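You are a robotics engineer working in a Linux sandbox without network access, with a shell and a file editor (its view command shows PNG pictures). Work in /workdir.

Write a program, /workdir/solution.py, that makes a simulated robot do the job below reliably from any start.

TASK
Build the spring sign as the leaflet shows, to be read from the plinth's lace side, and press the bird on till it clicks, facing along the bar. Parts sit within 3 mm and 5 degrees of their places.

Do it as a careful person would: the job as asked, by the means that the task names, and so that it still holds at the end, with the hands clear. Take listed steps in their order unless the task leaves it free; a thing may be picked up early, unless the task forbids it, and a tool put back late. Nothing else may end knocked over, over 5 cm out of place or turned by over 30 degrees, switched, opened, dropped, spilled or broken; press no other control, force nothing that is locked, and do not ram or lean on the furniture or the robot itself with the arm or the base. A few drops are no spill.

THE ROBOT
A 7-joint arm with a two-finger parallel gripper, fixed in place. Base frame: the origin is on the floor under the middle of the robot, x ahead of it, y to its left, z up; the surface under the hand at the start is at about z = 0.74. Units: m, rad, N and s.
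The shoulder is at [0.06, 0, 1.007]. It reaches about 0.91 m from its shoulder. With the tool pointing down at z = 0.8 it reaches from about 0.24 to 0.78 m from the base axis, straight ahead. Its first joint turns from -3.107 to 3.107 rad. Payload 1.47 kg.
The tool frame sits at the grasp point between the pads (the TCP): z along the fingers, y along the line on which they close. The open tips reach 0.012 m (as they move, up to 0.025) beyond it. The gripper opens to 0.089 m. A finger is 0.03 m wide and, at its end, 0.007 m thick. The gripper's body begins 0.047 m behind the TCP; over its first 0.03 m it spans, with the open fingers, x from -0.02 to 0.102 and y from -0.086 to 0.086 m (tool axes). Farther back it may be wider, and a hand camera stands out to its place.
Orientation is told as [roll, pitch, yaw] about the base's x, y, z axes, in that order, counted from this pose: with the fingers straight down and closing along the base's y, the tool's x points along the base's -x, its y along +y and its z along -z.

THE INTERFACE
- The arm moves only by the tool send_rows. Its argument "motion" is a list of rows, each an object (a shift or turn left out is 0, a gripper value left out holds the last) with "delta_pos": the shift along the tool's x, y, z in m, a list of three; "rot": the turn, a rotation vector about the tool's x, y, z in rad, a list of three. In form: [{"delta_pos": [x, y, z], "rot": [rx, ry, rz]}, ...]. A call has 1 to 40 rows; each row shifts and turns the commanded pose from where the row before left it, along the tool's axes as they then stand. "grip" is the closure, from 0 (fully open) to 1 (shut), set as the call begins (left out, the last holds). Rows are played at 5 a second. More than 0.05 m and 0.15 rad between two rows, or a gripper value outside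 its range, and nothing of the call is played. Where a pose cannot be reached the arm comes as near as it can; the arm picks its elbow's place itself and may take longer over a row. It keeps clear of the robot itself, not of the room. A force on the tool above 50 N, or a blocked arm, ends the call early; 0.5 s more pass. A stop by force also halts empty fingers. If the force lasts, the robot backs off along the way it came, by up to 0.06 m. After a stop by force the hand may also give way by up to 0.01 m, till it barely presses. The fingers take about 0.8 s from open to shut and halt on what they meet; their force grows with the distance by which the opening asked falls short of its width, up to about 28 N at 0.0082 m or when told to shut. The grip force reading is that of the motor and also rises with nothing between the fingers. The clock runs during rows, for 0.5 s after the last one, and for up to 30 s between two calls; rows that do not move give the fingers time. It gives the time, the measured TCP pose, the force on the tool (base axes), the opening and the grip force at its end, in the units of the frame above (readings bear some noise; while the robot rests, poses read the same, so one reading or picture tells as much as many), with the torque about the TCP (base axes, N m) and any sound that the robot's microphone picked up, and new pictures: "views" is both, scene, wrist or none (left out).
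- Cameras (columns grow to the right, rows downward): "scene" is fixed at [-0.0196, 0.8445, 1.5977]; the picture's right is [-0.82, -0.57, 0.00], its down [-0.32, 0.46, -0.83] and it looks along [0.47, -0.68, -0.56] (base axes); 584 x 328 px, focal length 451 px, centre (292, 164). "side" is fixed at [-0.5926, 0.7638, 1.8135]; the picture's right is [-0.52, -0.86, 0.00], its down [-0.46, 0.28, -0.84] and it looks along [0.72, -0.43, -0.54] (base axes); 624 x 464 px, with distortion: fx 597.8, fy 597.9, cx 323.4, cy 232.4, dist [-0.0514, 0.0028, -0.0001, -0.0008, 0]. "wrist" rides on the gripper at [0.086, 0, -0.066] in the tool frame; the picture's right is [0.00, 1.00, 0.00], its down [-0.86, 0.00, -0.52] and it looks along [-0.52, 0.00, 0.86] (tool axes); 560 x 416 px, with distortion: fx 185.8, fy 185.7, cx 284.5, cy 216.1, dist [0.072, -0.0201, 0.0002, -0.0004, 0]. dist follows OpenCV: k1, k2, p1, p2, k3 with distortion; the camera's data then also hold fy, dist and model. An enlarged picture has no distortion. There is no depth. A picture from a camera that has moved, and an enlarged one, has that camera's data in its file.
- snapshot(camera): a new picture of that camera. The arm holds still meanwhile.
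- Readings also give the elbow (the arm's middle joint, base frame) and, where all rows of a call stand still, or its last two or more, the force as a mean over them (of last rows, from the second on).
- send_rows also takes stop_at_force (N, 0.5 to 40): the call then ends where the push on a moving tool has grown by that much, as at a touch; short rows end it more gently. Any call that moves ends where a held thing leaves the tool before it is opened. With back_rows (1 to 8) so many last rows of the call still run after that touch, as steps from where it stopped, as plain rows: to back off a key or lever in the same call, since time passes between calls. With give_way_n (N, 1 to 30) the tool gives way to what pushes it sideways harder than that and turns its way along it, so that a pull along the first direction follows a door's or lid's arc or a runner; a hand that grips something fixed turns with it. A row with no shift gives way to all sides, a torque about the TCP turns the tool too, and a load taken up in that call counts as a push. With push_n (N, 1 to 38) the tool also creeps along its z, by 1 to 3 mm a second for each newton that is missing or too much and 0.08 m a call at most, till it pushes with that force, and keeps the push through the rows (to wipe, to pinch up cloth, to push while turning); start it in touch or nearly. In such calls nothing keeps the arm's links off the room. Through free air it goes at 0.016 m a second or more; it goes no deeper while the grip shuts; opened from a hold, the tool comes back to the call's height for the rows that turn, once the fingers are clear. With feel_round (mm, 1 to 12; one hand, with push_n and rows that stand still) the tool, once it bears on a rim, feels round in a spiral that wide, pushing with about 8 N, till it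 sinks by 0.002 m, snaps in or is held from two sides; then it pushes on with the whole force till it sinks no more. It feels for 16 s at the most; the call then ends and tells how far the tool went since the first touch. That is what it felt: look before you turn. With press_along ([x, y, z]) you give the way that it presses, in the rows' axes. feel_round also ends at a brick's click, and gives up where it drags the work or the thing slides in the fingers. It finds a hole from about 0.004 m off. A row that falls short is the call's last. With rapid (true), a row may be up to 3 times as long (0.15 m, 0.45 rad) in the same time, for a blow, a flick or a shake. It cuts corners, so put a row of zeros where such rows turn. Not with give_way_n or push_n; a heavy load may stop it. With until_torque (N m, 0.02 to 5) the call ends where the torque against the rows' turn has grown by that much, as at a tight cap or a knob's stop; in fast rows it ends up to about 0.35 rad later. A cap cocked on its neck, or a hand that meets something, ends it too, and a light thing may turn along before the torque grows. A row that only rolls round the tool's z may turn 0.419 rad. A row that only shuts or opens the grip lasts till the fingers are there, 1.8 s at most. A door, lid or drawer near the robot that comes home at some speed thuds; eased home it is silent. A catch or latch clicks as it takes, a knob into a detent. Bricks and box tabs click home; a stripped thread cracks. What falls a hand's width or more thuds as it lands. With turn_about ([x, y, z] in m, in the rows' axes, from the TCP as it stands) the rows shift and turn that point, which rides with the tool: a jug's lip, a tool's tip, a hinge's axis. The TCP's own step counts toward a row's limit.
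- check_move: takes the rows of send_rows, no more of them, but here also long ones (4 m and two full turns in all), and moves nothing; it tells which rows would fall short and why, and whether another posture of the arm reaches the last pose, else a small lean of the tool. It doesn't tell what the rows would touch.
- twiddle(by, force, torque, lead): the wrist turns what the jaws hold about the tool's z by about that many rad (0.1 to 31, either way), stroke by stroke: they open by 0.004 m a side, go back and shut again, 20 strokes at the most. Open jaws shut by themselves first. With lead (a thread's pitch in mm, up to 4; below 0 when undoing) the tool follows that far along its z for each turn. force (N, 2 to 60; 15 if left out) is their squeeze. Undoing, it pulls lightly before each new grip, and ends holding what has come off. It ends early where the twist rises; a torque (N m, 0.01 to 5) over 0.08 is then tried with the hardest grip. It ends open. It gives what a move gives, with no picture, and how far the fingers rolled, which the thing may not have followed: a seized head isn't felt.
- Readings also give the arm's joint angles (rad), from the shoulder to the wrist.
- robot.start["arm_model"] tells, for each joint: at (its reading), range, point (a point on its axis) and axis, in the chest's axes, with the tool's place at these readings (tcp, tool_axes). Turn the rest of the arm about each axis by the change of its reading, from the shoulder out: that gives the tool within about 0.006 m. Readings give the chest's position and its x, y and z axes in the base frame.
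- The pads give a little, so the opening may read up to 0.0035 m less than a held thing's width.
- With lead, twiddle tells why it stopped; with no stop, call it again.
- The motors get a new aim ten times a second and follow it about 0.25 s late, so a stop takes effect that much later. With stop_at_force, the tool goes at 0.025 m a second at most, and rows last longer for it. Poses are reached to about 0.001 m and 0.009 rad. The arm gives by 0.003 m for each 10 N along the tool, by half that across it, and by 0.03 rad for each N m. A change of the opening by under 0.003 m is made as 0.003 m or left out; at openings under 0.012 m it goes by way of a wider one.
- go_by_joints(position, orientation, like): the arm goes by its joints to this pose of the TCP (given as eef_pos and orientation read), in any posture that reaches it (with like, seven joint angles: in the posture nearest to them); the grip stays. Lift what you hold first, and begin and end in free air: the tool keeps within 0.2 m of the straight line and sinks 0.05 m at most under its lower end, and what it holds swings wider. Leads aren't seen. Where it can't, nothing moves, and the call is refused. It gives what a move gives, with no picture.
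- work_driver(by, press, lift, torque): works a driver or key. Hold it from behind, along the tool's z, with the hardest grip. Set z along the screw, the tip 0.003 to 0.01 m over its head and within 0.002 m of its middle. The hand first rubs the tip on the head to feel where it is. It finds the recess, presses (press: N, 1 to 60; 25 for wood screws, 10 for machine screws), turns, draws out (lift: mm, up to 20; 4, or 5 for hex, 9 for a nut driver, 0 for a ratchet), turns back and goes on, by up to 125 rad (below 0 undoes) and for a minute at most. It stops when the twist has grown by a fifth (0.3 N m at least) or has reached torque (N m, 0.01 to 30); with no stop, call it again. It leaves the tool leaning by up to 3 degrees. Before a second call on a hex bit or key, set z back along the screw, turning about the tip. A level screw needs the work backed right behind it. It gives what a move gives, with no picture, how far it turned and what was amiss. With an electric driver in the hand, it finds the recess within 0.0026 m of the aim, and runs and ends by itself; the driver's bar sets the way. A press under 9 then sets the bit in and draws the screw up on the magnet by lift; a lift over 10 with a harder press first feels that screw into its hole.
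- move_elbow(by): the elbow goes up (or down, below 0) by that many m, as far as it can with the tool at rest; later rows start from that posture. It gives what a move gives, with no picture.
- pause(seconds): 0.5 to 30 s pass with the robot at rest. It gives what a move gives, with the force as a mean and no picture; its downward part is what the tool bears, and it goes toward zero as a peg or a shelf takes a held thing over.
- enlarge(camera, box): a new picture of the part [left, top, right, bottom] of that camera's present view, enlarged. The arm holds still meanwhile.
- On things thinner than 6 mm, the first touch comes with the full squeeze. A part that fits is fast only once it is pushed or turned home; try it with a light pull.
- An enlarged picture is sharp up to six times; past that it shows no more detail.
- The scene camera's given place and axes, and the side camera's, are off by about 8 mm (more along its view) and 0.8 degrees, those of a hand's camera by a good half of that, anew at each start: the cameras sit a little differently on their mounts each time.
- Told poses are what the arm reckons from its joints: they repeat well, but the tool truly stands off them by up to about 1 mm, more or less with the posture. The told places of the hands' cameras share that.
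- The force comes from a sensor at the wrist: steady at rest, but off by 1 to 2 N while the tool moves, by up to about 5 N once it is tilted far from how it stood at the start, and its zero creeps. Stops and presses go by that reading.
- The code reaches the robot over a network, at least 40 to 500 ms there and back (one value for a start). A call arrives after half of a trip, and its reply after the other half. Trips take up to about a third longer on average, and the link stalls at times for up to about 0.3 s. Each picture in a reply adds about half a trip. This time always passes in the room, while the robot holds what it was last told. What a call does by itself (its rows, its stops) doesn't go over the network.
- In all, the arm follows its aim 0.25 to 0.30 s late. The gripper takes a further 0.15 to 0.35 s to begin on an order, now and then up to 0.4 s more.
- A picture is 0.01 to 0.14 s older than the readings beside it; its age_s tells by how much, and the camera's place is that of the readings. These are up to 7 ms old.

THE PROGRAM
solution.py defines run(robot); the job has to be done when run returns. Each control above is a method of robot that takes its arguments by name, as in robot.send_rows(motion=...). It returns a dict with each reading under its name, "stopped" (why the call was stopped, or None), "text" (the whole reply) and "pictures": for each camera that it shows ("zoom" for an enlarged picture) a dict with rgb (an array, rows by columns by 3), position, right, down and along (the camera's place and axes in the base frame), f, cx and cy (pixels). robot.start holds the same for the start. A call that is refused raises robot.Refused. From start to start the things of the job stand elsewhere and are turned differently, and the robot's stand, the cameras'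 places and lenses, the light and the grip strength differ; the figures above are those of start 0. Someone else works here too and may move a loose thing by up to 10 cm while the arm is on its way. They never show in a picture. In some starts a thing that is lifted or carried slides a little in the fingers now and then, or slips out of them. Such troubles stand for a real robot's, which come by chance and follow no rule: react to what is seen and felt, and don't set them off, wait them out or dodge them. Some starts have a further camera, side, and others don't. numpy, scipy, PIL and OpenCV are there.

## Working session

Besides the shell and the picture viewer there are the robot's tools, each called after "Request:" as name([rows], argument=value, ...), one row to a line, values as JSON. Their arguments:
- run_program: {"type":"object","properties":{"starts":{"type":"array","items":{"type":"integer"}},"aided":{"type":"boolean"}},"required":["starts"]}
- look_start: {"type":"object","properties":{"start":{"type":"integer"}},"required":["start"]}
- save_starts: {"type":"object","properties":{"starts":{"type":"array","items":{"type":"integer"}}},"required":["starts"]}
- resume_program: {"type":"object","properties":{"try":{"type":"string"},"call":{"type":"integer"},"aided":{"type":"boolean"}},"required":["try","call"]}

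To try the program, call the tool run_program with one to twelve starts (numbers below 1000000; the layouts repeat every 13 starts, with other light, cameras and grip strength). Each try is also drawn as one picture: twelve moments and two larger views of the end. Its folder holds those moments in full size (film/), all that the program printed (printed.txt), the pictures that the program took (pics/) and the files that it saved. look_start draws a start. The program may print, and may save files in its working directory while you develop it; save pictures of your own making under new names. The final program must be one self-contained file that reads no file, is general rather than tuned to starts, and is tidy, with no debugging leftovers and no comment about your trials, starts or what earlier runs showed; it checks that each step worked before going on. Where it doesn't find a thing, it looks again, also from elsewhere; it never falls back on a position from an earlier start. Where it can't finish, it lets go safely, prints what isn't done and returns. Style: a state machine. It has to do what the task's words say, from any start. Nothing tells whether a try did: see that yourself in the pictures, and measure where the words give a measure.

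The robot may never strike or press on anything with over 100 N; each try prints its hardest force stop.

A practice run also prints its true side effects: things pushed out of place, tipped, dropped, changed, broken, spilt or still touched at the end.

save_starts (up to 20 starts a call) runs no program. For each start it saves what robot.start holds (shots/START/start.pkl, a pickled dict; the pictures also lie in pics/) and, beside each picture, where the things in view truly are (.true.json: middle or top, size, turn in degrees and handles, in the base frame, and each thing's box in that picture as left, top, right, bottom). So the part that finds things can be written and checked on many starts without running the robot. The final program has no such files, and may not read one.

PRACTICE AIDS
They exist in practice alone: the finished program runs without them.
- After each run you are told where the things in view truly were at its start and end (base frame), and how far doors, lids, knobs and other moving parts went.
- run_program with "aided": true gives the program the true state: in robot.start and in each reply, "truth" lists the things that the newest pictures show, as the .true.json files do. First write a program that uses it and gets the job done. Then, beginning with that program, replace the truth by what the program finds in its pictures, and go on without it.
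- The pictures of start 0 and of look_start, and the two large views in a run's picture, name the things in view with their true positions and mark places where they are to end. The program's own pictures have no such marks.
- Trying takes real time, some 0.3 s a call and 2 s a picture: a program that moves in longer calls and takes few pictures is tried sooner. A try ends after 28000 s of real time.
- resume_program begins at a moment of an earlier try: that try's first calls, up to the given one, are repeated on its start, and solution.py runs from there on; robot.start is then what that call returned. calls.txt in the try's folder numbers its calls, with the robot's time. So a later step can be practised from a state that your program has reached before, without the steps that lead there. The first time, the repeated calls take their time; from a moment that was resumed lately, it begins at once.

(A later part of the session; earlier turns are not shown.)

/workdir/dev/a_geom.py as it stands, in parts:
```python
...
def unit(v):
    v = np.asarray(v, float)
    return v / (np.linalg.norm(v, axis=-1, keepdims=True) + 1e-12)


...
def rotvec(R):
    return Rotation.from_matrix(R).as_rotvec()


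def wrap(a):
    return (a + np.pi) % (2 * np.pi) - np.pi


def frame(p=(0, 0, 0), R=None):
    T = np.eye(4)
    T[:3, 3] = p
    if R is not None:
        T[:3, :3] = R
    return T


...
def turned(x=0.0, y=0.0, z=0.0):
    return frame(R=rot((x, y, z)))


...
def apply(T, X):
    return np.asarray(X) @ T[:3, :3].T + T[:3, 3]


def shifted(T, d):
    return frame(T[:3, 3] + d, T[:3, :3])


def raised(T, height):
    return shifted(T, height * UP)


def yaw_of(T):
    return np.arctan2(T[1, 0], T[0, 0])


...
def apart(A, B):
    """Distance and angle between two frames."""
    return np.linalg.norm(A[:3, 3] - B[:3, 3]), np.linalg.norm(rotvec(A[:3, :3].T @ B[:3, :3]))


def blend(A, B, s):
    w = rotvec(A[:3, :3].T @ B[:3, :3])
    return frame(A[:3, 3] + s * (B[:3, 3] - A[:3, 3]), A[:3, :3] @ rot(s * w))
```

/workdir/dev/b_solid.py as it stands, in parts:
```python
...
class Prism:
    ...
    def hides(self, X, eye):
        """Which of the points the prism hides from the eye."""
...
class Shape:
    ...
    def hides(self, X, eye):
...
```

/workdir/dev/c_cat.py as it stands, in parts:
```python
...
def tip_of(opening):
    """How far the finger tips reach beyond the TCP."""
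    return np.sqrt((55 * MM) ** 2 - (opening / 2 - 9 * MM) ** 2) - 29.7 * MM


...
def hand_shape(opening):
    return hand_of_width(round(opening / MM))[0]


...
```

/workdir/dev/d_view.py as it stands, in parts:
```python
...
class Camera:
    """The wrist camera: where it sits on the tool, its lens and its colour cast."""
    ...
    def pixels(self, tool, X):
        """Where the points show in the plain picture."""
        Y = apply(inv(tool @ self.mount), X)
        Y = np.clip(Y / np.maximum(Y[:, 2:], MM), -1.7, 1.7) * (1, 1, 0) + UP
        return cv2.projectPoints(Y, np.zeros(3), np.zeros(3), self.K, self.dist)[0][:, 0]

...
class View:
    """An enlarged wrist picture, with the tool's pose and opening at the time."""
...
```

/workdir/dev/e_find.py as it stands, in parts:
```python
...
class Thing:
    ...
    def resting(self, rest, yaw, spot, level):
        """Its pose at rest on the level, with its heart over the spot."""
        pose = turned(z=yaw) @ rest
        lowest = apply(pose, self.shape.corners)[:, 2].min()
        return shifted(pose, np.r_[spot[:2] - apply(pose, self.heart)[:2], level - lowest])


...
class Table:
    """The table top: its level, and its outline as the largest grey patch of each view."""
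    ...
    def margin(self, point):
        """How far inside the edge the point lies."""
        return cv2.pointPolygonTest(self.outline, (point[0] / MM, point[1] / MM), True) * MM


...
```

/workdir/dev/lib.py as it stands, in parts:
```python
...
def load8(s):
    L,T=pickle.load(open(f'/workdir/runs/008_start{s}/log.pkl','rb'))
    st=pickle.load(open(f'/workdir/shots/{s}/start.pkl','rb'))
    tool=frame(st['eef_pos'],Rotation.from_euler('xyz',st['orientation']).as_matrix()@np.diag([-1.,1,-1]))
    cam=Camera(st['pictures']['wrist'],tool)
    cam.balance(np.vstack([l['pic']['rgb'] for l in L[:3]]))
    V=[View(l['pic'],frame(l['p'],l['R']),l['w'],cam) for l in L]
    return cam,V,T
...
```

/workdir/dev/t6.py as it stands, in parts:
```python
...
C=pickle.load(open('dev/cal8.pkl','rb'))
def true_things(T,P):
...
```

```bash
cd /workdir && cat > dev/f_arm.py <<'E'
# ---------------------------------------------------------------- the arm

FINGERS_DOWN = np.diag([-1.0, 1.0, -1.0])
SHOULDER = np.array([0.06, 0.0, 1.007])
WRIST_REACH = 0.638
WRIST_HALF = np.array([0.09, 0.05, 0.055])


def tool_axes(heading, tilt=0.0):
    """The tool's axes with the camera toward the heading and the fingers tilted that way."""
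    return rot((0, 0, heading + np.pi)) @ FINGERS_DOWN @ rot((0, tilt, 0))


def lean_and_heading(tool):
    """The level turn that leans the tool from straight down, and its heading without that lean."""
    z = tool[:3, 2]
    lean = unit(np.cross(-UP, z)) * np.arccos(np.clip(-z[2], -1, 1))
    return lean, yaw_of(rot(-lean) @ tool[:3, :3])


def bearing_of(point):
    return np.arctan2(point[..., 1] - SHOULDER[1], point[..., 0] - SHOULDER[0])


def wrist_links(tools):
    """For each tool pose, about where the wrist's link lies (a frame) and how far its joint is from the shoulder."""
    z = tools[:, :3, 2]
    root = tools[:, :3, 3] - 0.247 * z
    inward = 0.85 * unit((SHOULDER - root) * (1, 1, 0)) - 0.5 * UP
    side = unit(inward - (inward * z).sum(1, keepdims=True) * z)
    links = np.tile(np.eye(4), (len(tools), 1, 1))
    links[:, :3] = np.stack([side, np.cross(z, side), z, root + 0.038 * side], -1)
    return links, np.linalg.norm(root + 0.076 * side - SHOULDER, axis=1)


class Kinematics:
    """The arm's joints, from the model that the robot gives."""

    def __init__(self, start):
        model, axes, origin = start["arm_model"], np.array(start["chest axes"]).T, start["chest position"]
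        self.zero, self.range = np.array(model["at"]), np.array(model["range"])
        self.points, self.axes = np.array(model["point"]) @ axes.T + origin, unit(np.array(model["axis"]) @ axes.T)
        self.tool = frame(axes @ model["tcp"] + origin,
                          Rotation.from_matrix(axes @ np.array(model["tool_axes"]).T).as_matrix())

    def forward(self, joints):
        T, points, axes = np.eye(4), [], []
        for point, axis, angle in zip(self.points, self.axes, joints - self.zero):
            points.append(apply(T, point))
            axes.append(T[:3, :3] @ axis)
            R = rot(axis * angle)
            T = T @ frame(point - R @ point, R)
        return T @ self.tool, np.array(points), np.array(axes)

    def solve(self, tool, joints):
        """Joint angles near the given ones that reach the pose, or None."""
        joints = np.array(joints, float)
        low, high = self.range[:, 0] + 0.04, self.range[:, 1] - 0.04
        for _ in range(60):
            T, points, axes = self.forward(joints)
            error = np.r_[tool[:3, 3] - T[:3, 3], 0.3 * rotvec(tool[:3, :3] @ T[:3, :3].T)]
            if np.linalg.norm(error) < 0.3 * MM:
                return joints
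            J = np.r_[np.cross(axes, T[:3, 3] - points).T, 0.3 * axes.T]
            ease = np.where((joints < low + 0.01) | (joints > high - 0.01), 0.01, [1, 1, 0.3, 1, 1, 1, 1])
            step = ease * (J.T @ np.linalg.solve(J * ease @ J.T + 1e-4 * np.eye(6), error))
            joints = np.clip(joints + step * min(1, 0.3 / np.abs(step).max()), low, high)
        return None

    def posture(self, tool):
        """Joint angles for the pose with the elbow up, or None."""
        bearing = bearing_of(tool[:3, 3])
        roll = wrap(bearing - lean_and_heading(tool)[1])
        return self.solve(tool, [bearing, 0.3, 0, 1.5, 0, 1.2, np.clip(roll, -2.9, 2.9)])


class Arm:
    """The robot's calls, in terms of tool poses in the base frame."""

    def __init__(self, robot):
        self.robot, self.kinematics = robot, Kinematics(robot.start)
        self.take(robot.start)
        self.camera = Camera(robot.start["pictures"]["wrist"], self.tool)

    def take(self, reply):
        axes = Rotation.from_euler("xyz", reply["orientation"]).as_matrix() @ FINGERS_DOWN
        self.tool, self.joints = frame(reply["eef_pos"], axes), np.array(reply["joint angles"])
        self.opening, self.force = reply["grip_width"], np.array(reply["wrist_force"])
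        self.stopped, self.told = reply.get("stopped"), reply.get("text", "")

    def follow(self, poses, **options):
        """Pass through the poses, a row for each.  False if the move was stopped."""
        steps = [inv(a) @ b for a, b in zip([self.tool, *poses], poses)]
        rows = [{"delta_pos": step[:3, 3].tolist(), "rot": rotvec(step[:3, :3]).tolist()} for step in steps]
        for first in range(0, len(rows), 40):
            self.take(self.robot.send_rows(motion=rows[first:first + 40], **options))
            if self.stopped:
                return False
        return True

    def glide(self, goal, pace=20 * MM, **options):
        """Go straight to the pose, by that much a row at most."""
        distance, angle = apart(self.tool, goal)
        count = int(max(distance / pace, angle / 0.1)) + 1
        return self.follow([blend(self.tool, goal, (k + 1) / count) for k in range(count)], **options)

    def settle(self, goal, point=np.zeros(3), tolerance=0.5 * MM):
        """Correct the pose till that point of the tool is where the goal has it."""
        for _ in range(4):
            miss = np.linalg.norm((apply(self.tool, point) - apply(goal, point)) * (1, 1, 0.4))
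            if miss < tolerance and apart(self.tool, goal)[1] < 0.008:
                break
            if not self.glide(goal, 10 * MM):
                return False
        return True

    def open_to(self, opening):
        self.take(self.robot.send_rows(motion=[{}], grip=float(np.clip(1 - opening / FULL_OPENING, 0, 1))))

    def wait(self, seconds=0.5):
        self.take(self.robot.pause(seconds=seconds))

    def jump(self, goal):
        """Go by the joints, into the usual posture for the pose.  False if the robot finds no way."""
        like = self.kinematics.posture(goal)
        angles = Rotation.from_matrix(goal[:3, :3] @ FINGERS_DOWN).as_euler("xyz")
        try:
            self.take(self.robot.go_by_joints(position=goal[:3, 3].tolist(), orientation=angles.tolist(),
                                              like=(self.joints if like is None else like).tolist()))
        except self.robot.Refused:
            return False
        self.wait()
        return True

    def look(self, points=None):
        """A picture from where the hand is: the whole view, or enlarged round the points."""
        size = self.camera.size
        corner, span = np.zeros(2), size
        if points is not None:
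            U = np.clip(self.camera.pixels(self.tool, points), 0, size)
            span = size * np.clip(((np.ptp(U, axis=0) + 12) / size).max(), 1 / 5, 1)
            corner = np.clip((U.min(0) + U.max(0) - span) / 2, 0, size - span)
        reply = self.robot.enlarge(camera="wrist", box=[int(v) for v in (*corner, *(corner + span))])
        return View(reply["pictures"]["zoom"], self.tool, self.opening, self.camera)


E
cat > dev/g_plan.py <<'E'
# ---------------------------------------------------------------- keeping clear

FAR_APART = 40 * MM


def box_gaps(boxes, halves, bodies):
    """For each row of boxes (frames, and half sizes), its least gap to the things (shape and pose)."""
    gaps = np.full(len(boxes), FAR_APART)
    if not len(boxes) or not bodies:
        return gaps
    others = np.concatenate([pose @ shape.boxes for shape, pose in bodies])
    sizes = np.concatenate([shape.halves for shape, _ in bodies])
    offsets = np.einsum("knmi,mij->knmj", boxes[:, :, None, :3, 3] - others[:, :3, 3], others[:, :3, :3], optimize=True)
    rough = np.linalg.norm(np.maximum(np.abs(offsets) - sizes, 0), axis=3) - np.linalg.norm(halves, axis=1)[:, None]
    k, n, m = np.nonzero(rough < FAR_APART)
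    own = boxes[k, n, :3, :3].transpose(0, 2, 1) @ others[m, :3, :3]
    fixed = np.broadcast_to(np.eye(3), own.shape)
    crossed = np.cross(own[:, :, None], fixed[:, None]).reshape(-1, 9, 3)
    lines = unit(np.concatenate([own, fixed, crossed + 1e-6], 1))
    between = (np.abs(lines @ offsets[k, n, m, :, None]) - np.abs(lines) @ sizes[m, :, None]
               - np.abs(lines @ own.transpose(0, 2, 1)) @ halves[n, :, None])
    np.minimum.at(gaps, k, between.max(axis=(1, 2), initial=-1))
    return gaps


def lowest_points(boxes, halves):
    return (boxes[..., 2, 3] - (np.abs(boxes[..., 2, :3]) * halves).sum(-1)).min(-1)


def hand_boxes(tools, opening, load=None):
    """The boxes of the hand, the wrist and the load (its shape, and its pose in the tool) at each tool pose."""
    hand, tools = hand_shape(opening), np.asarray(tools)
    boxes, halves = [tools[:, None] @ hand.boxes, wrist_links(tools)[0][:, None]], [hand.halves, [WRIST_HALF]]
    if load:
        boxes.append(tools[:, None] @ load[1] @ load[0].boxes)
        halves.append(load[0].halves)
    return np.concatenate(boxes, 1), np.concatenate(halves)


def within_reach(tool):
    """The pose, drawn in toward the shoulder as far as the arm needs."""
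    while wrist_links(tool[None])[1][0] > WRIST_REACH - 5 * MM:
        tool = shifted(tool, 5 * MM * unit((SHOULDER - tool[:3, 3]) * (1, 1, 0.3)))
    return tool


def swept(start, goal, spin):
    """Row poses from start to goal, with the heading turning by spin."""
    (lean, heading), (last_lean, _) = lean_and_heading(start), lean_and_heading(goal)
    count = int(max(apart(start, goal)[0] / (30 * MM), (abs(spin) + np.linalg.norm(last_lean - lean)) / 0.12)) + 1
    return [frame(start[:3, 3] + s * (goal[:3, 3] - start[:3, 3]),
                  rot(lean + s * (last_lean - lean)) @ tool_axes(heading + s * spin))
            for s in np.arange(1, count + 1) / count]


def route(arm, goal, bodies, floor, load=None):
    """Row poses up, across and down to the goal, as low as is clear of the things and the floor; or None."""
    start = arm.tool
    turn = wrap(lean_and_heading(goal)[1] - lean_and_heading(start)[1])
    roll = arm.joints[6] + bearing_of(goal[:3, 3]) - bearing_of(start[:3, 3])
    spins = sorted(turn + 2 * np.pi * np.array([-1, 0, 1]), key=lambda s: max(abs(roll - s), 3.0) + 0.01 * abs(s))
    for spin in spins[:2]:
        for height in np.arange(min(start[2, 3], goal[2, 3]), 1.2, 25 * MM):
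            a, b = (within_reach(raised(T, height - T[2, 3])) if height > T[2, 3] else T for T in (start, goal))
            rising, across, sinking = swept(start, a, 0), swept(a, b, spin), swept(b, goal, 0)
            boxes, halves = hand_boxes([a] + across, arm.opening, load)
            if lowest_points(boxes, halves).min() < floor or box_gaps(boxes, halves, bodies).min() < 18 * MM:
                continue
            joints, poses = arm.joints, rising * (a is not start) + across + sinking * (b is not goal)
            for pose in poses:
                before, joints = joints, arm.kinematics.solve(pose, joints)
                if joints is None or np.abs(joints - before).max() > 0.7:
                    break
            else:
                return poses
            break
    return None


def viewpoint(arm, point, direction, distance, bodies, floor, hiders):
    """A tool pose whose camera sees the point from about that direction, or None."""
    ways = np.array([UP] + [rot((0, 0, a * DEG)) @ rot((0, b * DEG, 0)) @ UP
                            for a in range(0, 360, 20) for b in (15, 30, 45)])
    ways = ways[[not any(shape.hides(apply(inv(pose), [point]), apply(inv(pose), point + distance * way))[0]
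                         for shape, pose in hiders) for way in ways]]
    outward, heading, mount = bearing_of(point), lean_and_heading(arm.tool)[1], arm.camera.mount
    options = []
    for turn in np.arange(-120, 121, 30) * DEG:
        for tilt in (0, 0.3, 0.6):
            R = tool_axes(outward + turn, tilt)
            for way in ways:
                x, y, z = -way @ R @ mount[:3, :3]
                if abs(x) < 0.6 * z and -0.7 * z < y < 0.1 * z:
                    place = point + distance * way - R @ mount[:3, 3]
                    cost = (3 * np.linalg.norm(way - direction) + 0.1 * abs(turn) + 0.3 * abs(x)
                            + 0.15 * abs(wrap(outward + turn - heading)) + 20 * max(abs(place[1]) - 0.45, 0))
                    options.append((cost, frame(place, R)))
    tools = np.array([tool for _, tool in sorted(options, key=lambda option: option[0])]).reshape(-1, 4, 4)
    boxes, halves = hand_boxes(tools, arm.opening)
    free = (wrist_links(tools)[1] < WRIST_REACH - 10 * MM) & (lowest_points(boxes, halves) > floor)
    tools = tools[free][box_gaps(boxes[free], halves, bodies) > 25 * MM]
    return next((tool for tool in tools[:30] if arm.kinematics.posture(tool) is not None), None)


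# ---------------------------------------------------------------- grasps

class Grasp:
    """Where the tool sits in a part's frame, the part's width there, and how poor a hold that is."""

    def __init__(self, tool, width, opening, cost, final):
        self.tool, self.width, self.opening, self.cost, self.final = tool, width, opening, cost, final


def pinches(axis, width, bearing, angles, floors, least, final=lambda angle, side: None, cost=0.0, gap=9):
    """Grasps that close along the part's x or y (axis 0 or 1), the fingers leaning by each of the angles.

    The pads cover as much of the bearing points as they can (that share at least) while staying off
    the floors, given as (normal, offset).  final tells the cost of fitting the part with that grasp.
    """
    closing, across, grasps = np.eye(3)[axis], np.eye(3)[1 - axis], []
    bearing = np.outer(bearing[:, 0], across) + np.outer(bearing[:, 1], UP)
    shifts = np.array([(a, b) for a in np.arange(-24, 25) for b in np.arange(-20, 30, 0.5)])
    for angle in angles:
        z = np.sin(angle * DEG) * across - np.cos(angle * DEG) * UP
        x = np.cross(closing, z)
        tips = bearing.mean(0) + shifts @ [x, z]
        for normal, offset in floors:
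            tips = tips[tips @ normal - 16 * abs(x @ normal) >= offset]
        sideways, back = np.abs((tips @ x)[:, None] - bearing @ x), (tips @ z)[:, None] - bearing @ z
        cover = np.clip(np.minimum(16 - sideways, np.minimum(back, 41 - back)) / 4, 0, 1).mean(1)
        if len(tips) and cover.max() >= least:
            tip = tips[np.argmax(cover - 1e-4 * (back.mean(1) + sideways.mean(1)))]
            for side in (1, -1):
                tool = frame(tip * MM - tip_of(width * MM) * z, np.c_[side * x, side * closing, z])
                grasps.append(Grasp(tool, width * MM, (width + 2 * gap) * MM, cost + 0.5 * (1 - cover.max()),
                                    final(angle, np.sign(side * x @ across))))
    return grasps


def patch(u0, u1, z0, z1):
    return np.array([(u, z) for u in np.linspace(u0, u1, 7) for z in np.linspace(z0, z1, 7)])


def floor_of(shape, rest, margin=2.2):
    """The table as a floor in the frame of a part that rests that way."""
    return rest[2, :3], (shape.corners @ rest[2, :3]).min() / MM + margin


class Part(Thing):
    """A thing to be fitted: its place on the plinth, and how it can be held."""

    def __init__(self, name, shape, colours, rests, place, sink, grasps, likenesses=(np.eye(4),)):
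        super().__init__(name, shape, colours, rests, likenesses)
        self.place, self.sink, self.grasps = place, sink, grasps
        self.fitted, self.tries = False, 0


def letter_part(name, slot):
    shape = LETTERS[name]
    rests = [np.eye(4), turned(x=93.6 * DEG), turned(x=-93.6 * DEG), turned(y=90 * DEG), turned(y=-90 * DEG)]
    standing, face, back, right, left = (floor_of(shape, rest) for rest in rests)
    figure, base = patch(-12, 12, 43, 76), patch(-9, 9, 1, 19)
    grasps = pinches(1, 12, figure, range(-45, 46, 5), [], 0.5,
                     lambda angle, side: 0.03 * abs(angle) if side > 0 and abs(angle) <= 15 else None, gap=10)
    grasps += pinches(0, 44, base, range(-50, 51, 5), [standing], 0.2, cost=0.3)
    for sign, side, flat in ((1, right, back), (-1, left, face)):
        grasps += pinches(1, 12, figure, sign * np.arange(30, 121, 10), [side], 0.4, cost=0.1)
        grasps += pinches(0, 44, base, sign * np.arange(25, 71, 5), [standing, flat], 0.08, cost=0.3)
        grasps += pinches(0, 44, base, sign * np.arange(50, 131, 10), [flat], 0.2, cost=0.3)
    place = frame((SLOT_X[slot], 0, PLINTH_TOP - SLOT_DEPTH))
    return Part(name, shape, [p.colour for p in shape.prisms[:-1]], rests, place, SLOT_DEPTH, grasps,
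                HALF_TURNS if name == "tulip" else HALF_TURNS[:1])


def post_part(name, hole):
    rests = [np.eye(4), turned(y=90 * DEG)]
    grasps = pinches(1, 12, patch(0, 0, 101, 119), range(-45, 46, 5), [], 0.6, lambda angle, side: 0.01 * abs(angle))
    grasps += pinches(1, 12, patch(0, 0, 101, 119), range(30, 71, 5), [floor_of(POST, rests[1], 1.7)], 0.08,
                      lambda angle, side: 0.01 * angle, cost=0.3)
    grasps += pinches(1, 12, patch(0, 0, 50, 70), range(50, 131, 10), [floor_of(POST, rests[1], 1.7)], 0.08)
    ends = [np.eye(4), frame(POST_LENGTH * UP) @ turned(x=np.pi)]
    likenesses = [end @ turned(z=a * DEG) for end in ends for a in range(0, 360, 15)]
    place = frame((HOLE_X[hole], 0, PLINTH_TOP - HOLE_DEPTH))
    return Part(name, POST, ["white"], rests, place, HOLE_DEPTH, grasps, likenesses)


def bar_part():
    grasps = []
    for cost, low in ((0.0, 18), (0.3, 25), (1.0, 30)):
        grasps += pinches(1, 22, patch(-10, 10, low, 35), (0,), [], 0.5, lambda angle, side: 0.0, cost, 6)
    place = frame((0, 0, PLINTH_TOP - HOLE_DEPTH + POST_LENGTH - BAR_HOLE_DEPTH))
    return Part("bar", BAR, ["white"], [np.eye(4)], place, BAR_HOLE_DEPTH, grasps, HALF_TURNS)


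def bird_part(bar):
    rests = [np.eye(4), turned(x=99 * DEG), turned(x=-99 * DEG)]
    ends = np.array([(-2, 36), (2, 36), (-4, 39.5), (4, 39.5)])
    grasps = pinches(1, 12, patch(-10, 12, 17, 36), range(-40, 41, 10), [(UP, 14)], 0.4,
                     lambda angle, side: (0.0 if side > 0 else 0.2) if angle == 0 else None, gap=10)
    for sign, rest in ((-1, rests[1]), (1, rests[2])):
        grasps += pinches(0, 55, ends, sign * np.arange(25, 141, 5), [floor_of(BIRD, rest, 1.7)], 0.2, cost=0.3, gap=7)
    return Part("bird", BIRD, ["orange"], rests, raised(bar.place, BAR_HEIGHT), PEG_HEIGHT, grasps)


HALF_TURNS = [np.eye(4), turned(z=np.pi)]


# ---------------------------------------------------------------- choosing the next move of a part

REGRASP_COST = 3.0
LIFT = 50 * MM


def tool_costs(tools, grasp_width, opening, bodies, level):
    """How awkward each tool pose is for taking or leaving a part from above; infinite where it can't be."""
    z = tools[:, :3, 2]
    tilt = np.arccos(np.clip(-z[:, 2], -1, 1))
    outward = unit((tools[:, :3, 3] - SHOULDER) * (1, 1, 0))
    inward = np.maximum(-(z * outward).sum(1), 0)
    stretch = np.maximum(wrist_links(tools)[1], wrist_links(tools + frame(LIFT * UP) - np.eye(4))[1])
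    costs = (0.4 * tilt ** 2 + 2 * inward + 15 * np.maximum(stretch - 0.615, 0) + 10 * np.maximum(0.3 - stretch, 0)
             + 0.3 * ((tools[:, :3, 0] * outward).sum(1) < -0.95))
    usable = np.flatnonzero((tilt < 68 * DEG) & (inward < 0.45) & (stretch < WRIST_REACH) & (stretch > 0.24))
    usable = usable[lowest_points(*hand_boxes(tools[usable], grasp_width)) > level + 1.2 * MM]
    gaps = np.full(len(tools), -1.0)
    gaps[usable] = FAR_APART
    for height in (0, LIFT / 2, LIFT):
        boxes, halves = hand_boxes(tools[usable] + frame(height * UP) - np.eye(4), opening)
        gaps[usable] = np.minimum(gaps[usable], box_gaps(boxes, halves, bodies))
        usable = usable[gaps[usable] > 1.5 * MM]
    return np.where(gaps > 1.5 * MM, costs + 2.5 * np.maximum(1 - gaps / (12 * MM), 0) ** 2, np.inf)


def grasp_costs(part, poses, bodies, level, wanted=None):
    """The cost of each of the part's grasps (columns) at each of the poses (rows)."""
    costs = np.full((len(poses), len(part.grasps)), np.inf)
    chosen = [k for k in range(len(part.grasps)) if wanted is None or wanted[k]]
    for width, opening in {(part.grasps[k].width, part.grasps[k].opening) for k in chosen}:
        group = [k for k in chosen if part.grasps[k].width == width and part.grasps[k].opening == opening]
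        held = np.array([part.grasps[k].tool for k in group])
        for first in range(0, len(poses), 12):
            tools = (np.array(poses[first:first + 12])[:, None] @ held).reshape(-1, 4, 4)
            costs[first:first + 12, group] = tool_costs(tools, width, opening, bodies, level).reshape(-1, len(group))
    return costs + [grasp.cost for grasp in part.grasps]


def free_spots(near, bodies, table, count=3):
    """Roomy spots on the table within easy reach, those near the given point first."""
    spots = np.array([(x, y, table.level + 20 * MM) for x in np.arange(0.34, 0.66, 0.02)
                      for y in np.arange(-0.44, 0.45, 0.02)])
    spots = spots[[table.margin(spot) > 90 * MM and 0.36 < np.hypot(*(spot - SHOULDER)[:2]) < 0.64 for spot in spots]]
    room = np.full(len(spots), 0.12)
    for shape, pose in bodies:
        local = apply(inv(pose), spots)
        room = np.minimum(room, np.linalg.norm(local - np.clip(local, shape.lo, shape.hi), axis=1))
    chosen = []
    for k in np.argsort(0.08 * np.linalg.norm(spots - near, axis=1) - room):
        if room[k] > 45 * MM and all(np.linalg.norm(spots[k] - spot) > 0.12 for spot in chosen):
            chosen.append(spots[k])
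    return chosen[:count]


def rest_poses(part, near, bodies, table):
    """Poses in which the part may be set down on the way."""
    rests = part.rests[1:] if part.shape is POST else part.rests
    poses = [part.resting(rest, yaw * DEG, spot, table.level)
             for spot in free_spots(near, bodies, table) for rest in rests for yaw in range(0, 360, 30)]
    gaps = box_gaps(np.array(poses).reshape(-1, 1, 4, 4) @ part.shape.boxes, part.shape.halves, bodies)
    return [pose for pose, gap in zip(poses, gaps) if gap > 15 * MM]


class Move:
    """Take the part at one pose with a grasp, and leave it at another, which may be its place."""

    def __init__(self, grasp, start, end, final, cost):
        self.grasp, self.start, self.end, self.final, self.cost = grasp, start, end, final, cost


def plan_move(part, goal, bodies, table, kinematics, stops=None):
    """The first move of the cheapest way to the goal, setting the part down between grasps if need be."""
    starts = [part.pose @ turn for turn in part.likenesses]
    goals = [goal @ turn for turn in part.likenesses if turn[2, 2] > 0]
    final = np.array([np.inf if grasp.final is None else grasp.final for grasp in part.grasps])
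    taking = grasp_costs(part, starts, bodies, table.level)
    ends, leaving = goals, grasp_costs(part, goals, bodies, table.level, np.isfinite(final)) + final
    if stops is not None or (taking.min(0) + leaving.min(0)).min() > REGRASP_COST:
        onward = leaving.min(0)
        if stops is None:
            stops = rest_poses(part, part.pose[:3, 3], bodies, table)
        else:
            leaving[:] = np.inf
        at_stops = grasp_costs(part, stops, bodies, table.level)
        for _ in range(3):
            by_stop = at_stops + (at_stops + onward).min(1, keepdims=True) + REGRASP_COST
            onward = np.minimum(onward, by_stop.min(0, initial=np.inf))
        ends, leaving = goals + stops, np.vstack([leaving, by_stop])
    while np.isfinite(total := taking.min(0) + leaving.min(0)).any():
        g = total.argmin()
        i, j, grasp = taking[:, g].argmin(), leaving[:, g].argmin(), part.grasps[g]
        if kinematics.posture(starts[i] @ grasp.tool) is None:
            taking[i, g] = np.inf
        elif kinematics.posture(ends[j] @ grasp.tool) is None:
            leaving[j, g] = np.inf
        else:
            return Move(grasp, starts[i], ends[j], j < len(goals), total[g])
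    return None


E
cat > dev/t9.py <<'E'
__name__='x'
exec(open('/workdir/dev/t6.py').read())
t0=time.time()
def kit():
    bar=bar_part()
    return [letter_part(n,i) for i,n in enumerate(LETTERS)]+[post_part('post0',0),post_part('post1',1),bar,bird_part(bar)]
K=kit();print([(p.name,len(p.grasps)) for p in K],time.time()-t0)
for s in map(int,sys.argv[1:]):
    cam,V,T=load8(s);cam.mount,P=C[s];th=true_things(T,P);tb=Table(V[:3],.74)
    kin=Kinematics(pickle.load(open(f'shots/{s}/start.pkl','rb')))
    line=''
    for p in K:
        t0=time.time();p.pose=th[p.name][1];line+=f'| {p.name} '
        for hop in range(4):
            bodies=[b for n,b in th.items() if n!=p.name]
            m=plan_move(p,P@p.place,bodies,tb,kin)
            if m is None: line+='NONE ';break
            a,b=m.start@m.grasp.tool,m.end@m.grasp.tool
            line+='[w%d %d>%d c%.1f] '%(m.grasp.width/MM,np.arccos(-a[2,2])/DEG+.5,np.arccos(min(1,-b[2,2]))/DEG+.5,m.cost)
            p.pose=m.end
            if m.final: break
        th[p.name]=p.shape,P@p.place
        if time.time()-t0>2: line+='%ds '%(time.time()-t0)
    print(s,line)
E
export OMP_NUM_THREADS=1; (python3 dev/t9.py 1 2 3 4 6 > v/o1.txt 2>&1 &  python3 dev/t9.py 7 8 9 10 11 12 > v/o2.txt 2>&1; wait); cat v/o1.txt v/o2.txt
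```

```text
[('S', 196), ('P', 196), ('R', 196), ('tulip', 196), ('N', 196), ('G', 196), ('post0', 74), ('post1', 74), ('bar', 6), ('bird', 114)] 0.601825475692749
1 | S [w12 0>0 c0.0] | P [w12 0>0 c0.0] | R [w12 0>0 c0.0] | tulip [w12 0>0 c0.0] | N [w44 10>10 c4.0] [w12 0>0 c0.0] | G [w12 0>0 c0.0] | post0 [w12 0>0 c0.0] | post1 [w12 0>0 c0.0] | bar [w22 0>0 c0.1] | bird [w55 1>1 c8.5] [w55 59>40 c4.6] [w12 0>0 c0.0] 
2 | S [w12 0>0 c0.0] | P [w12 0>0 c0.0] | R [w12 0>0 c0.0] | tulip [w12 0>0 c0.0] | N [w12 30>30 c3.4] [w12 0>0 c0.0] | G [w12 0>0 c0.0] | post0 [w12 0>0 c0.0] | post1 [w12 0>0 c0.0] | bar NONE | bird [w55 1>1 c8.5] [w55 59>40 c4.6] [w12 0>0 c0.0] 
3 | S [w12 0>0 c0.3] | P [w12 0>0 c0.0] | R [w12 5>5 c0.5] | tulip [w12 0>0 c0.3] | N [w12 0>0 c0.0] | G [w12 0>0 c0.0] | post0 [w12 15>15 c0.2] | post1 [w12 15>15 c0.2] | bar [w22 0>0 c0.1] | bird [w55 59>40 c4.6] [w12 0>0 c0.0] 
4 | S [w44 15>15 c4.0] [w12 0>0 c0.0] | P [w12 0>0 c0.0] | R [w12 0>0 c0.0] | tulip [w12 0>0 c0.0] | N [w12 0>0 c0.0] | G [w12 0>0 c0.0] | post0 [w12 0>0 c0.0] | post1 [w12 0>0 c0.0] | bar NONE | bird [w55 59>40 c4.6] [w12 0>0 c0.0] 
6 | S [w44 35>35 c4.4] [w12 0>0 c0.0] | P [w12 0>0 c0.0] | R [w12 5>5 c0.8] | tulip [w12 0>0 c0.0] | N [w12 0>0 c0.0] | G [w12 0>0 c0.8] | post0 [w12 0>0 c0.0] | post1 [w12 0>0 c0.0] | bar [w22 0>0 c0.2] | bird [w55 1>1 c8.5] [w55 59>40 c4.6] [w12 0>0 c0.0] 
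[('S', 196), ('P', 196), ('R', 196), ('tulip', 196), ('N', 196), ('G', 196), ('post0', 74), ('post1', 74), ('bar', 6), ('bird', 114)] 0.5976729393005371
7 | S [w12 0>0 c0.0] | P [w12 0>0 c0.0] | R [w12 0>0 c0.0] | tulip [w12 0>0 c0.0] | N [w12 0>0 c0.0] | G NONE | post0 [w12 5>5 c0.1] | post1 [w12 10>10 c0.1] | bar NONE | bird NONE 
8 | S [w44 40>40 c4.5] [w12 0>0 c0.0] | P NONE | R [w12 0>0 c0.0] | tulip [w12 0>0 c0.0] | N [w12 0>0 c0.0] | G [w12 0>0 c0.0] | post0 [w12 5>5 c0.1] | post1 [w12 5>5 c0.1] | bar [w22 0>0 c0.1] | bird [w55 59>40 c4.6] [w12 0>0 c0.0] 
9 | S [w12 0>0 c0.1] | P [w12 0>0 c0.0] | R [w12 0>0 c0.0] | tulip [w12 0>0 c0.1] | N [w12 0>0 c0.0] | G [w12 0>0 c0.0] | post0 [w12 5>5 c0.1] | post1 [w12 5>5 c0.1] | bar NONE | bird [w55 1>1 c8.5] [w55 59>40 c4.6] [w12 0>0 c0.0] 
10 | S [w12 0>0 c0.0] | P [w12 0>0 c0.3] | R [w12 10>10 c0.7] | tulip [w12 0>0 c0.0] | N [w12 0>0 c0.0] | G [w12 0>0 c0.0] | post0 [w12 10>10 c0.1] | post1 [w12 5>5 c0.1] | bar [w22 0>0 c0.1] | bird [w55 1>1 c8.5] [w55 59>40 c4.6] [w12 0>0 c0.0] 
11 | S [w12 0>0 c0.0] | P [w12 0>0 c0.0] | R [w12 5>5 c0.6] | tulip [w12 0>0 c0.0] | N [w12 0>0 c0.0] | G [w12 0>0 c0.0] | post0 [w12 20>20 c0.3] | post1 [w12 25>25 c0.5] | bar [w22 0>0 c1.6] | bird [w55 39>60 c4.7] [w12 0>0 c0.0] 
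12 | S [w12 0>0 c0.0] | P [w12 10>10 c0.5] | R [w12 0>0 c0.0] | tulip [w12 0>0 c0.0] | N [w12 0>0 c0.0] | G [w12 0>0 c0.0] | post0 [w12 0>0 c0.0] | post1 [w12 0>0 c0.0] | bar NONE | bird [w55 26>26 c9.0] [w55 54>45 c4.6] [w12 0>0 c0.0] 
```

```bash
cd /workdir && python3 - <<'E'
s=open('dev/g_plan.py').read()
a=s.index('class Grasp:');b=s.index('# ---------------------------------------------------------------- choosing the next')
s=s[:a]+'''HALF_TURNS = [np.eye(4), turned(z=np.pi)]
X_AXIS, Y_AXIS = np.eye(3)[:2]


class Grasp:
    """Where the tool sits in a part's frame, the part's width there, and how poor a hold that is.

    final is the added cost of fitting the part with this grasp, None if it only serves for moving it.
    A slanted grasp comes in askew, and the pads tip the part as they close.
    """

    def __init__(self, tool, width, opening, cost, final):
        self.tool, self.width, self.opening, self.cost, self.final = tool, width, opening, cost, final
        self.entry = tool

    def slanted(self, angle):
        pivot = frame((tip_of(self.width) - 8 * MM) * UP)
        other = Grasp(self.tool, self.width, self.opening + 6 * MM, self.cost + 8 * abs(angle), self.final)
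        other.entry = self.tool @ pivot @ turned(x=angle) @ inv(pivot)
        return other


def pinches(closing, width, bearing, angles, floors=(), least=0.4, final=None, cost=0.0, gap=9, down=-UP):
    """Grasps that close along an axis of the part, with the fingers leaning from down by each of the angles.

    The pads cover as much of the bearing points as they can (that share at least) and stay off the
    floors, given as (normal, offset).  final gives the cost of fitting from the angle and the camera's side.
    """
    across, grasps = np.abs(np.cross(closing, down)), []
    shifts = np.array([(a, b) for a in np.arange(-24, 25) for b in np.arange(-20, 30, 0.5)])
    for angle in angles:
        z = np.sin(angle * DEG) * across + np.cos(angle * DEG) * down
        x = np.cross(closing, z)
        tips = bearing.mean(0) + shifts @ [x, z]
        for normal, offset in floors:
            tips = tips[tips @ normal - 16 * abs(x @ normal) - (width / 2 + 7) * abs(closing @ normal) >= offset]
        sideways, back = np.abs((tips @ x)[:, None] - bearing @ x), (tips @ z)[:, None] - bearing @ z
        cover = np.clip(np.minimum(16 - sideways, np.minimum(back, 41 - back)) / 4, 0, 1).mean(1)
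        if len(tips) and cover.max() >= least:
            tip = tips[np.argmax(cover - 1e-4 * (back.mean(1) + sideways.mean(1)))]
            for side in (1, -1):
                tool = frame(tip * MM - tip_of(width * MM) * z, np.c_[side * x, side * closing, z])
                grasps.append(Grasp(tool, width * MM, (width + 2 * gap) * MM, cost + 0.5 * (1 - cover.max()),
                                    final and final(angle, np.sign(side * x @ across))))
    return grasps


def patch(axis, u0, u1, z0, z1):
    """Points (mm) of a rectangle in the plane of that axis and z."""
    return np.array([u * axis + z * UP for u in np.linspace(u0, u1, 7) for z in np.linspace(z0, z1, 7)])


def floor_of(shape, rest, margin=2.2):
    """The table as a floor in the frame of a part that rests that way."""
    return rest[2, :3], (shape.corners @ rest[2, :3]).min() / MM + margin


class Part(Thing):
    """A thing to be fitted: its place on the plinth, how deep it sinks there, and how it can be held."""

    def __init__(self, name, shape, colours, rests, place, sink, grasps, likenesses=(np.eye(4),)):
        super().__init__(name, shape, colours, rests, likenesses)
        self.place, self.sink, self.grasps = place, sink, grasps
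        self.fitted, self.tries = False, 0


def letter_part(name, slot):
    shape, tulip = LETTERS[name], name == "tulip"
    rests = [np.eye(4), turned(x=93.6 * DEG), turned(x=-93.6 * DEG), turned(y=90 * DEG), turned(y=-90 * DEG)]
    standing, back, face, right, left = (floor_of(shape, rest) for rest in rests)
    figure, base = patch(X_AXIS, -12, 12, 43, 76), patch(Y_AXIS, -9, 9, 1, 19)
    leans = range(-50, 51, 5)

    def final(angle, side):
        return 0.03 * abs(angle) if side > 0 and abs(angle) <= 15 else None

    high = pinches(Y_AXIS, 12, patch(X_AXIS, -10, 10, 68, 80), leans, cost=0.4, gap=10)
    high += pinches(X_AXIS, 28 if tulip else 42, patch(Y_AXIS, -4, 4, *((72, 80) if tulip else (61, 71))), leans, cost=0.5)
    grasps = pinches(Y_AXIS, 12, figure, leans, final=final, gap=10) + high
    grasps += [grasp.slanted(sign * 10 * DEG) for grasp in high for sign in (1, -1)]
    grasps += pinches(X_AXIS, 44, base, leans, [standing], 0.2, cost=0.3)
    for sign, side, flat in ((1, right, face), (-1, left, back)):
        grasps += pinches(Y_AXIS, 12, figure, sign * np.arange(30, 121, 10), [side], cost=0.1)
        grasps += pinches(X_AXIS, 44, base, sign * np.arange(25, 71, 5), [standing, flat], 0.08, cost=0.3)
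        grasps += pinches(X_AXIS, 44, base, sign * np.arange(50, 131, 10), [flat], 0.2, cost=0.3)
    place = frame((SLOT_X[slot], 0, PLINTH_TOP - SLOT_DEPTH))
    return Part(name, shape, [p.colour for p in shape.prisms[:-1]], rests, place, SLOT_DEPTH, grasps,
                HALF_TURNS if tulip else HALF_TURNS[:1])


def post_part(name, hole):
    rests = [np.eye(4), turned(y=90 * DEG)]
    top, lying = patch(X_AXIS, 0, 0, 101, 119), [floor_of(POST, rests[1], 1.7)]
    grasps = pinches(Y_AXIS, 12, top, range(-45, 46, 5), final=lambda angle, side: 0.01 * abs(angle))
    grasps += pinches(Y_AXIS, 12, top, range(30, 71, 5), lying, 0.08, lambda angle, side: 0.01 * angle, 0.3)
    grasps += pinches(Y_AXIS, 12, patch(X_AXIS, 0, 0, 50, 70), range(50, 131, 10), lying, 0.08)
    ends = [np.eye(4), frame(POST_LENGTH * UP) @ turned(x=np.pi)]
    likenesses = [end @ turned(z=a * DEG) for end in ends for a in range(0, 360, 15)]
    place = frame((HOLE_X[hole], 0, PLINTH_TOP - HOLE_DEPTH))
    return Part(name, POST, ["white"], rests, place, HOLE_DEPTH, grasps, likenesses)


def bar_part():
    grasps = []
    for cost, low in ((0.0, 18), (0.3, 25), (1.0, 30)):
        grasps += pinches(Y_AXIS, 22, patch(X_AXIS, -10, 10, low, 35), (-15, 0, 15), cost=cost, gap=6,
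                          final=lambda angle, side: 0.03 * abs(angle))
    grasps += [grasp.slanted(angle * DEG) for grasp in grasps for angle in (-14, -7, 7, 14)]
    place = frame((0, 0, PLINTH_TOP - HOLE_DEPTH + POST_LENGTH - BAR_HOLE_DEPTH))
    return Part("bar", BAR, ["white"], [np.eye(4)], place, BAR_HOLE_DEPTH, grasps, HALF_TURNS)


def bird_part(bar):
    rests = [np.eye(4), turned(x=99 * DEG), turned(x=-99 * DEG)]
    beak_and_tail = np.array([(0, -2, 36), (0, 2, 36), (0, -4, 39.5), (0, 4, 39.5)])
    head_and_foot = np.array([(x, y, 22.25) for x in (6, 10, 14) for y in (-3, 0, 3)])
    grasps = pinches(Y_AXIS, 12, patch(X_AXIS, -10, 12, 17, 36), range(-40, 41, 10), [(UP, 14)], gap=10,
                     final=lambda angle, side: (0.0 if side > 0 else 0.2) if angle == 0 else None)
    for sign, rest in ((-1, rests[1]), (1, rests[2])):
        floor = [floor_of(BIRD, rest, 1.7)]
        grasps += pinches(X_AXIS, 55, beak_and_tail, sign * np.arange(25, 141, 5), floor, 0.2, cost=0.3, gap=7)
        grasps += pinches(rest[1, :3].round(6) * sign, 44.5, head_and_foot, range(-45, 46, 5), floor, 0.2,
                          cost=0.8, gap=8, down=-rest[2, :3])
    return Part("bird", BIRD, ["orange"], rests, raised(bar.place, BAR_HEIGHT), PEG_HEIGHT, grasps)


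'''+s[b:]
s=s.replace("def grasp_costs(part, poses, bodies, level, wanted=None):","def grasp_costs(part, poses, bodies, level, wanted=None, taking=False):")
s=s.replace("held = np.array([part.grasps[k].tool for k in group])","held = np.array([part.grasps[k].entry if taking else part.grasps[k].tool for k in group])")
s=s.replace("taking = grasp_costs(part, starts, bodies, table.level)","taking = grasp_costs(part, starts, bodies, table.level, taking=True)")
s=s.replace("kinematics.posture(starts[i] @ grasp.tool)","kinematics.posture(starts[i] @ grasp.entry)")
s=s.replace("at_stops = grasp_costs(part, stops, bodies, table.level)","at_stops = grasp_costs(part, stops, bodies, table.level, np.isfinite(taking.min(0) + 0 * final) | [g.entry is g.tool for g in part.grasps] | np.isfinite(taking.min(0)))")
s=s.replace("np.isfinite(taking.min(0) + 0 * final) | [g.entry is g.tool for g in part.grasps] | np.isfinite(taking.min(0)))","np.isfinite(taking.min(0)) | [grasp.entry is grasp.tool for grasp in part.grasps])")
open('dev/g_plan.py','w').write(s)
s=open('dev/f_arm.py').read()
s=s.replace("WRIST_REACH = 0.638","WRIST_REACH = 0.642")
open('dev/f_arm.py','w').write(s)
s=open('dev/t9.py').read()
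s=s.replace("a,b=m.start@m.grasp.tool","a,b=m.start@m.grasp.entry").replace("'[w%d %d>%d c%.1f] '%(m.grasp.width/MM,","'[%sw%d %d>%d c%.1f] '%('' if m.grasp.entry is m.grasp.tool else 'SL ',m.grasp.width/MM,")
s=s.replace("    print(s,line)","    print(s,line.replace('[w12 0>0 c0.0] ','. '))")
open('dev/t9.py','w').write(s)
E
export OMP_NUM_THREADS=1; (python3 dev/t9.py 1 2 3 4 6 > v/o1.txt 2>&1 &  python3 dev/t9.py 7 8 9 10 11 12 > v/o2.txt 2>&1; wait); cat v/o1.txt v/o2.txt
```

```text
[('S', 452), ('P', 452), ('R', 452), ('tulip', 452), ('N', 452), ('G', 452), ('post0', 74), ('post1', 74), ('bar', 90), ('bird', 190)] 0.9902782440185547
1 | S . | P . | R . | tulip . | N [w44 10>10 c4.0] . | G . | post0 . | post1 . | bar [w22 0>0 c0.1] | bird [w55 1>1 c8.5] [w55 59>40 c4.6] . 
2 | S . | P . | R . | tulip . | N [w12 30>30 c3.4] . | G . | post0 . | post1 . | bar [SL w22 7>0 c4.8] | bird [w55 1>1 c8.5] [w55 59>40 c4.6] . 
3 | S [w12 0>0 c0.3] | P . | R [w12 0>0 c0.4] | tulip [w12 0>0 c0.3] | N . | G . | post0 [w12 15>15 c0.2] | post1 [w12 15>15 c0.2] | bar [w22 0>0 c0.1] | bird [w55 59>40 c4.6] . 
4 | S [w44 15>15 c4.0] . | P . | R . | tulip . | N . | G . | post0 . | post1 . | bar [SL w22 7>0 c4.0] | bird [w55 59>40 c4.6] . 
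6 | S [w42 30>30 c4.3] . | P . | R [w12 5>5 c0.8] | tulip . | N . | G [w12 0>0 c0.8] | post0 . | post1 . | bar [w22 0>0 c0.2] | bird [w55 1>1 c8.5] [w55 59>40 c4.6] . 
[('S', 452), ('P', 452), ('R', 452), ('tulip', 452), ('N', 452), ('G', 452), ('post0', 74), ('post1', 74), ('bar', 90), ('bird', 190)] 0.9656562805175781
7 | S . | P . | R . | tulip . | N . | G [w42 30>30 c4.2] . | post0 [w12 5>5 c0.1] | post1 [w12 10>10 c0.1] | bar NONE | bird [w44 20>20 c10.2] [w55 59>40 c4.6] . 
8 | S [w42 35>35 c4.3] . | P [w42 35>35 c4.5] . | R . | tulip . | N . | G . | post0 [w12 5>5 c0.1] | post1 [w12 5>5 c0.1] | bar [w22 0>0 c0.1] | bird [w55 59>40 c4.6] . 
9 | S [w12 0>0 c0.1] | P . | R . | tulip [w12 0>0 c0.1] | N . | G . | post0 [w12 5>5 c0.1] | post1 [w12 5>5 c0.1] | bar [w22 15>15 c3.2] | bird [w55 1>1 c8.5] [w55 59>40 c4.6] . 
10 | S . | P [w12 0>0 c0.3] | R [w12 10>10 c0.7] | tulip . | N . | G . | post0 [w12 10>10 c0.1] | post1 [w12 5>5 c0.1] | bar [w22 0>0 c0.1] | bird [w55 1>1 c8.5] [w55 59>40 c4.6] . 
11 | S . | P . | R [w12 0>0 c0.4] | tulip . | N . | G . | post0 [w12 20>20 c0.3] | post1 [w12 25>25 c0.5] | bar [w22 15>15 c1.5] | bird [w55 39>60 c4.7] . 
12 | S . | P [w12 10>10 c0.5] | R . | tulip . | N . | G . | post0 . | post1 . | bar NONE | bird [w55 26>26 c9.0] [w55 54>45 c4.6] . 
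```

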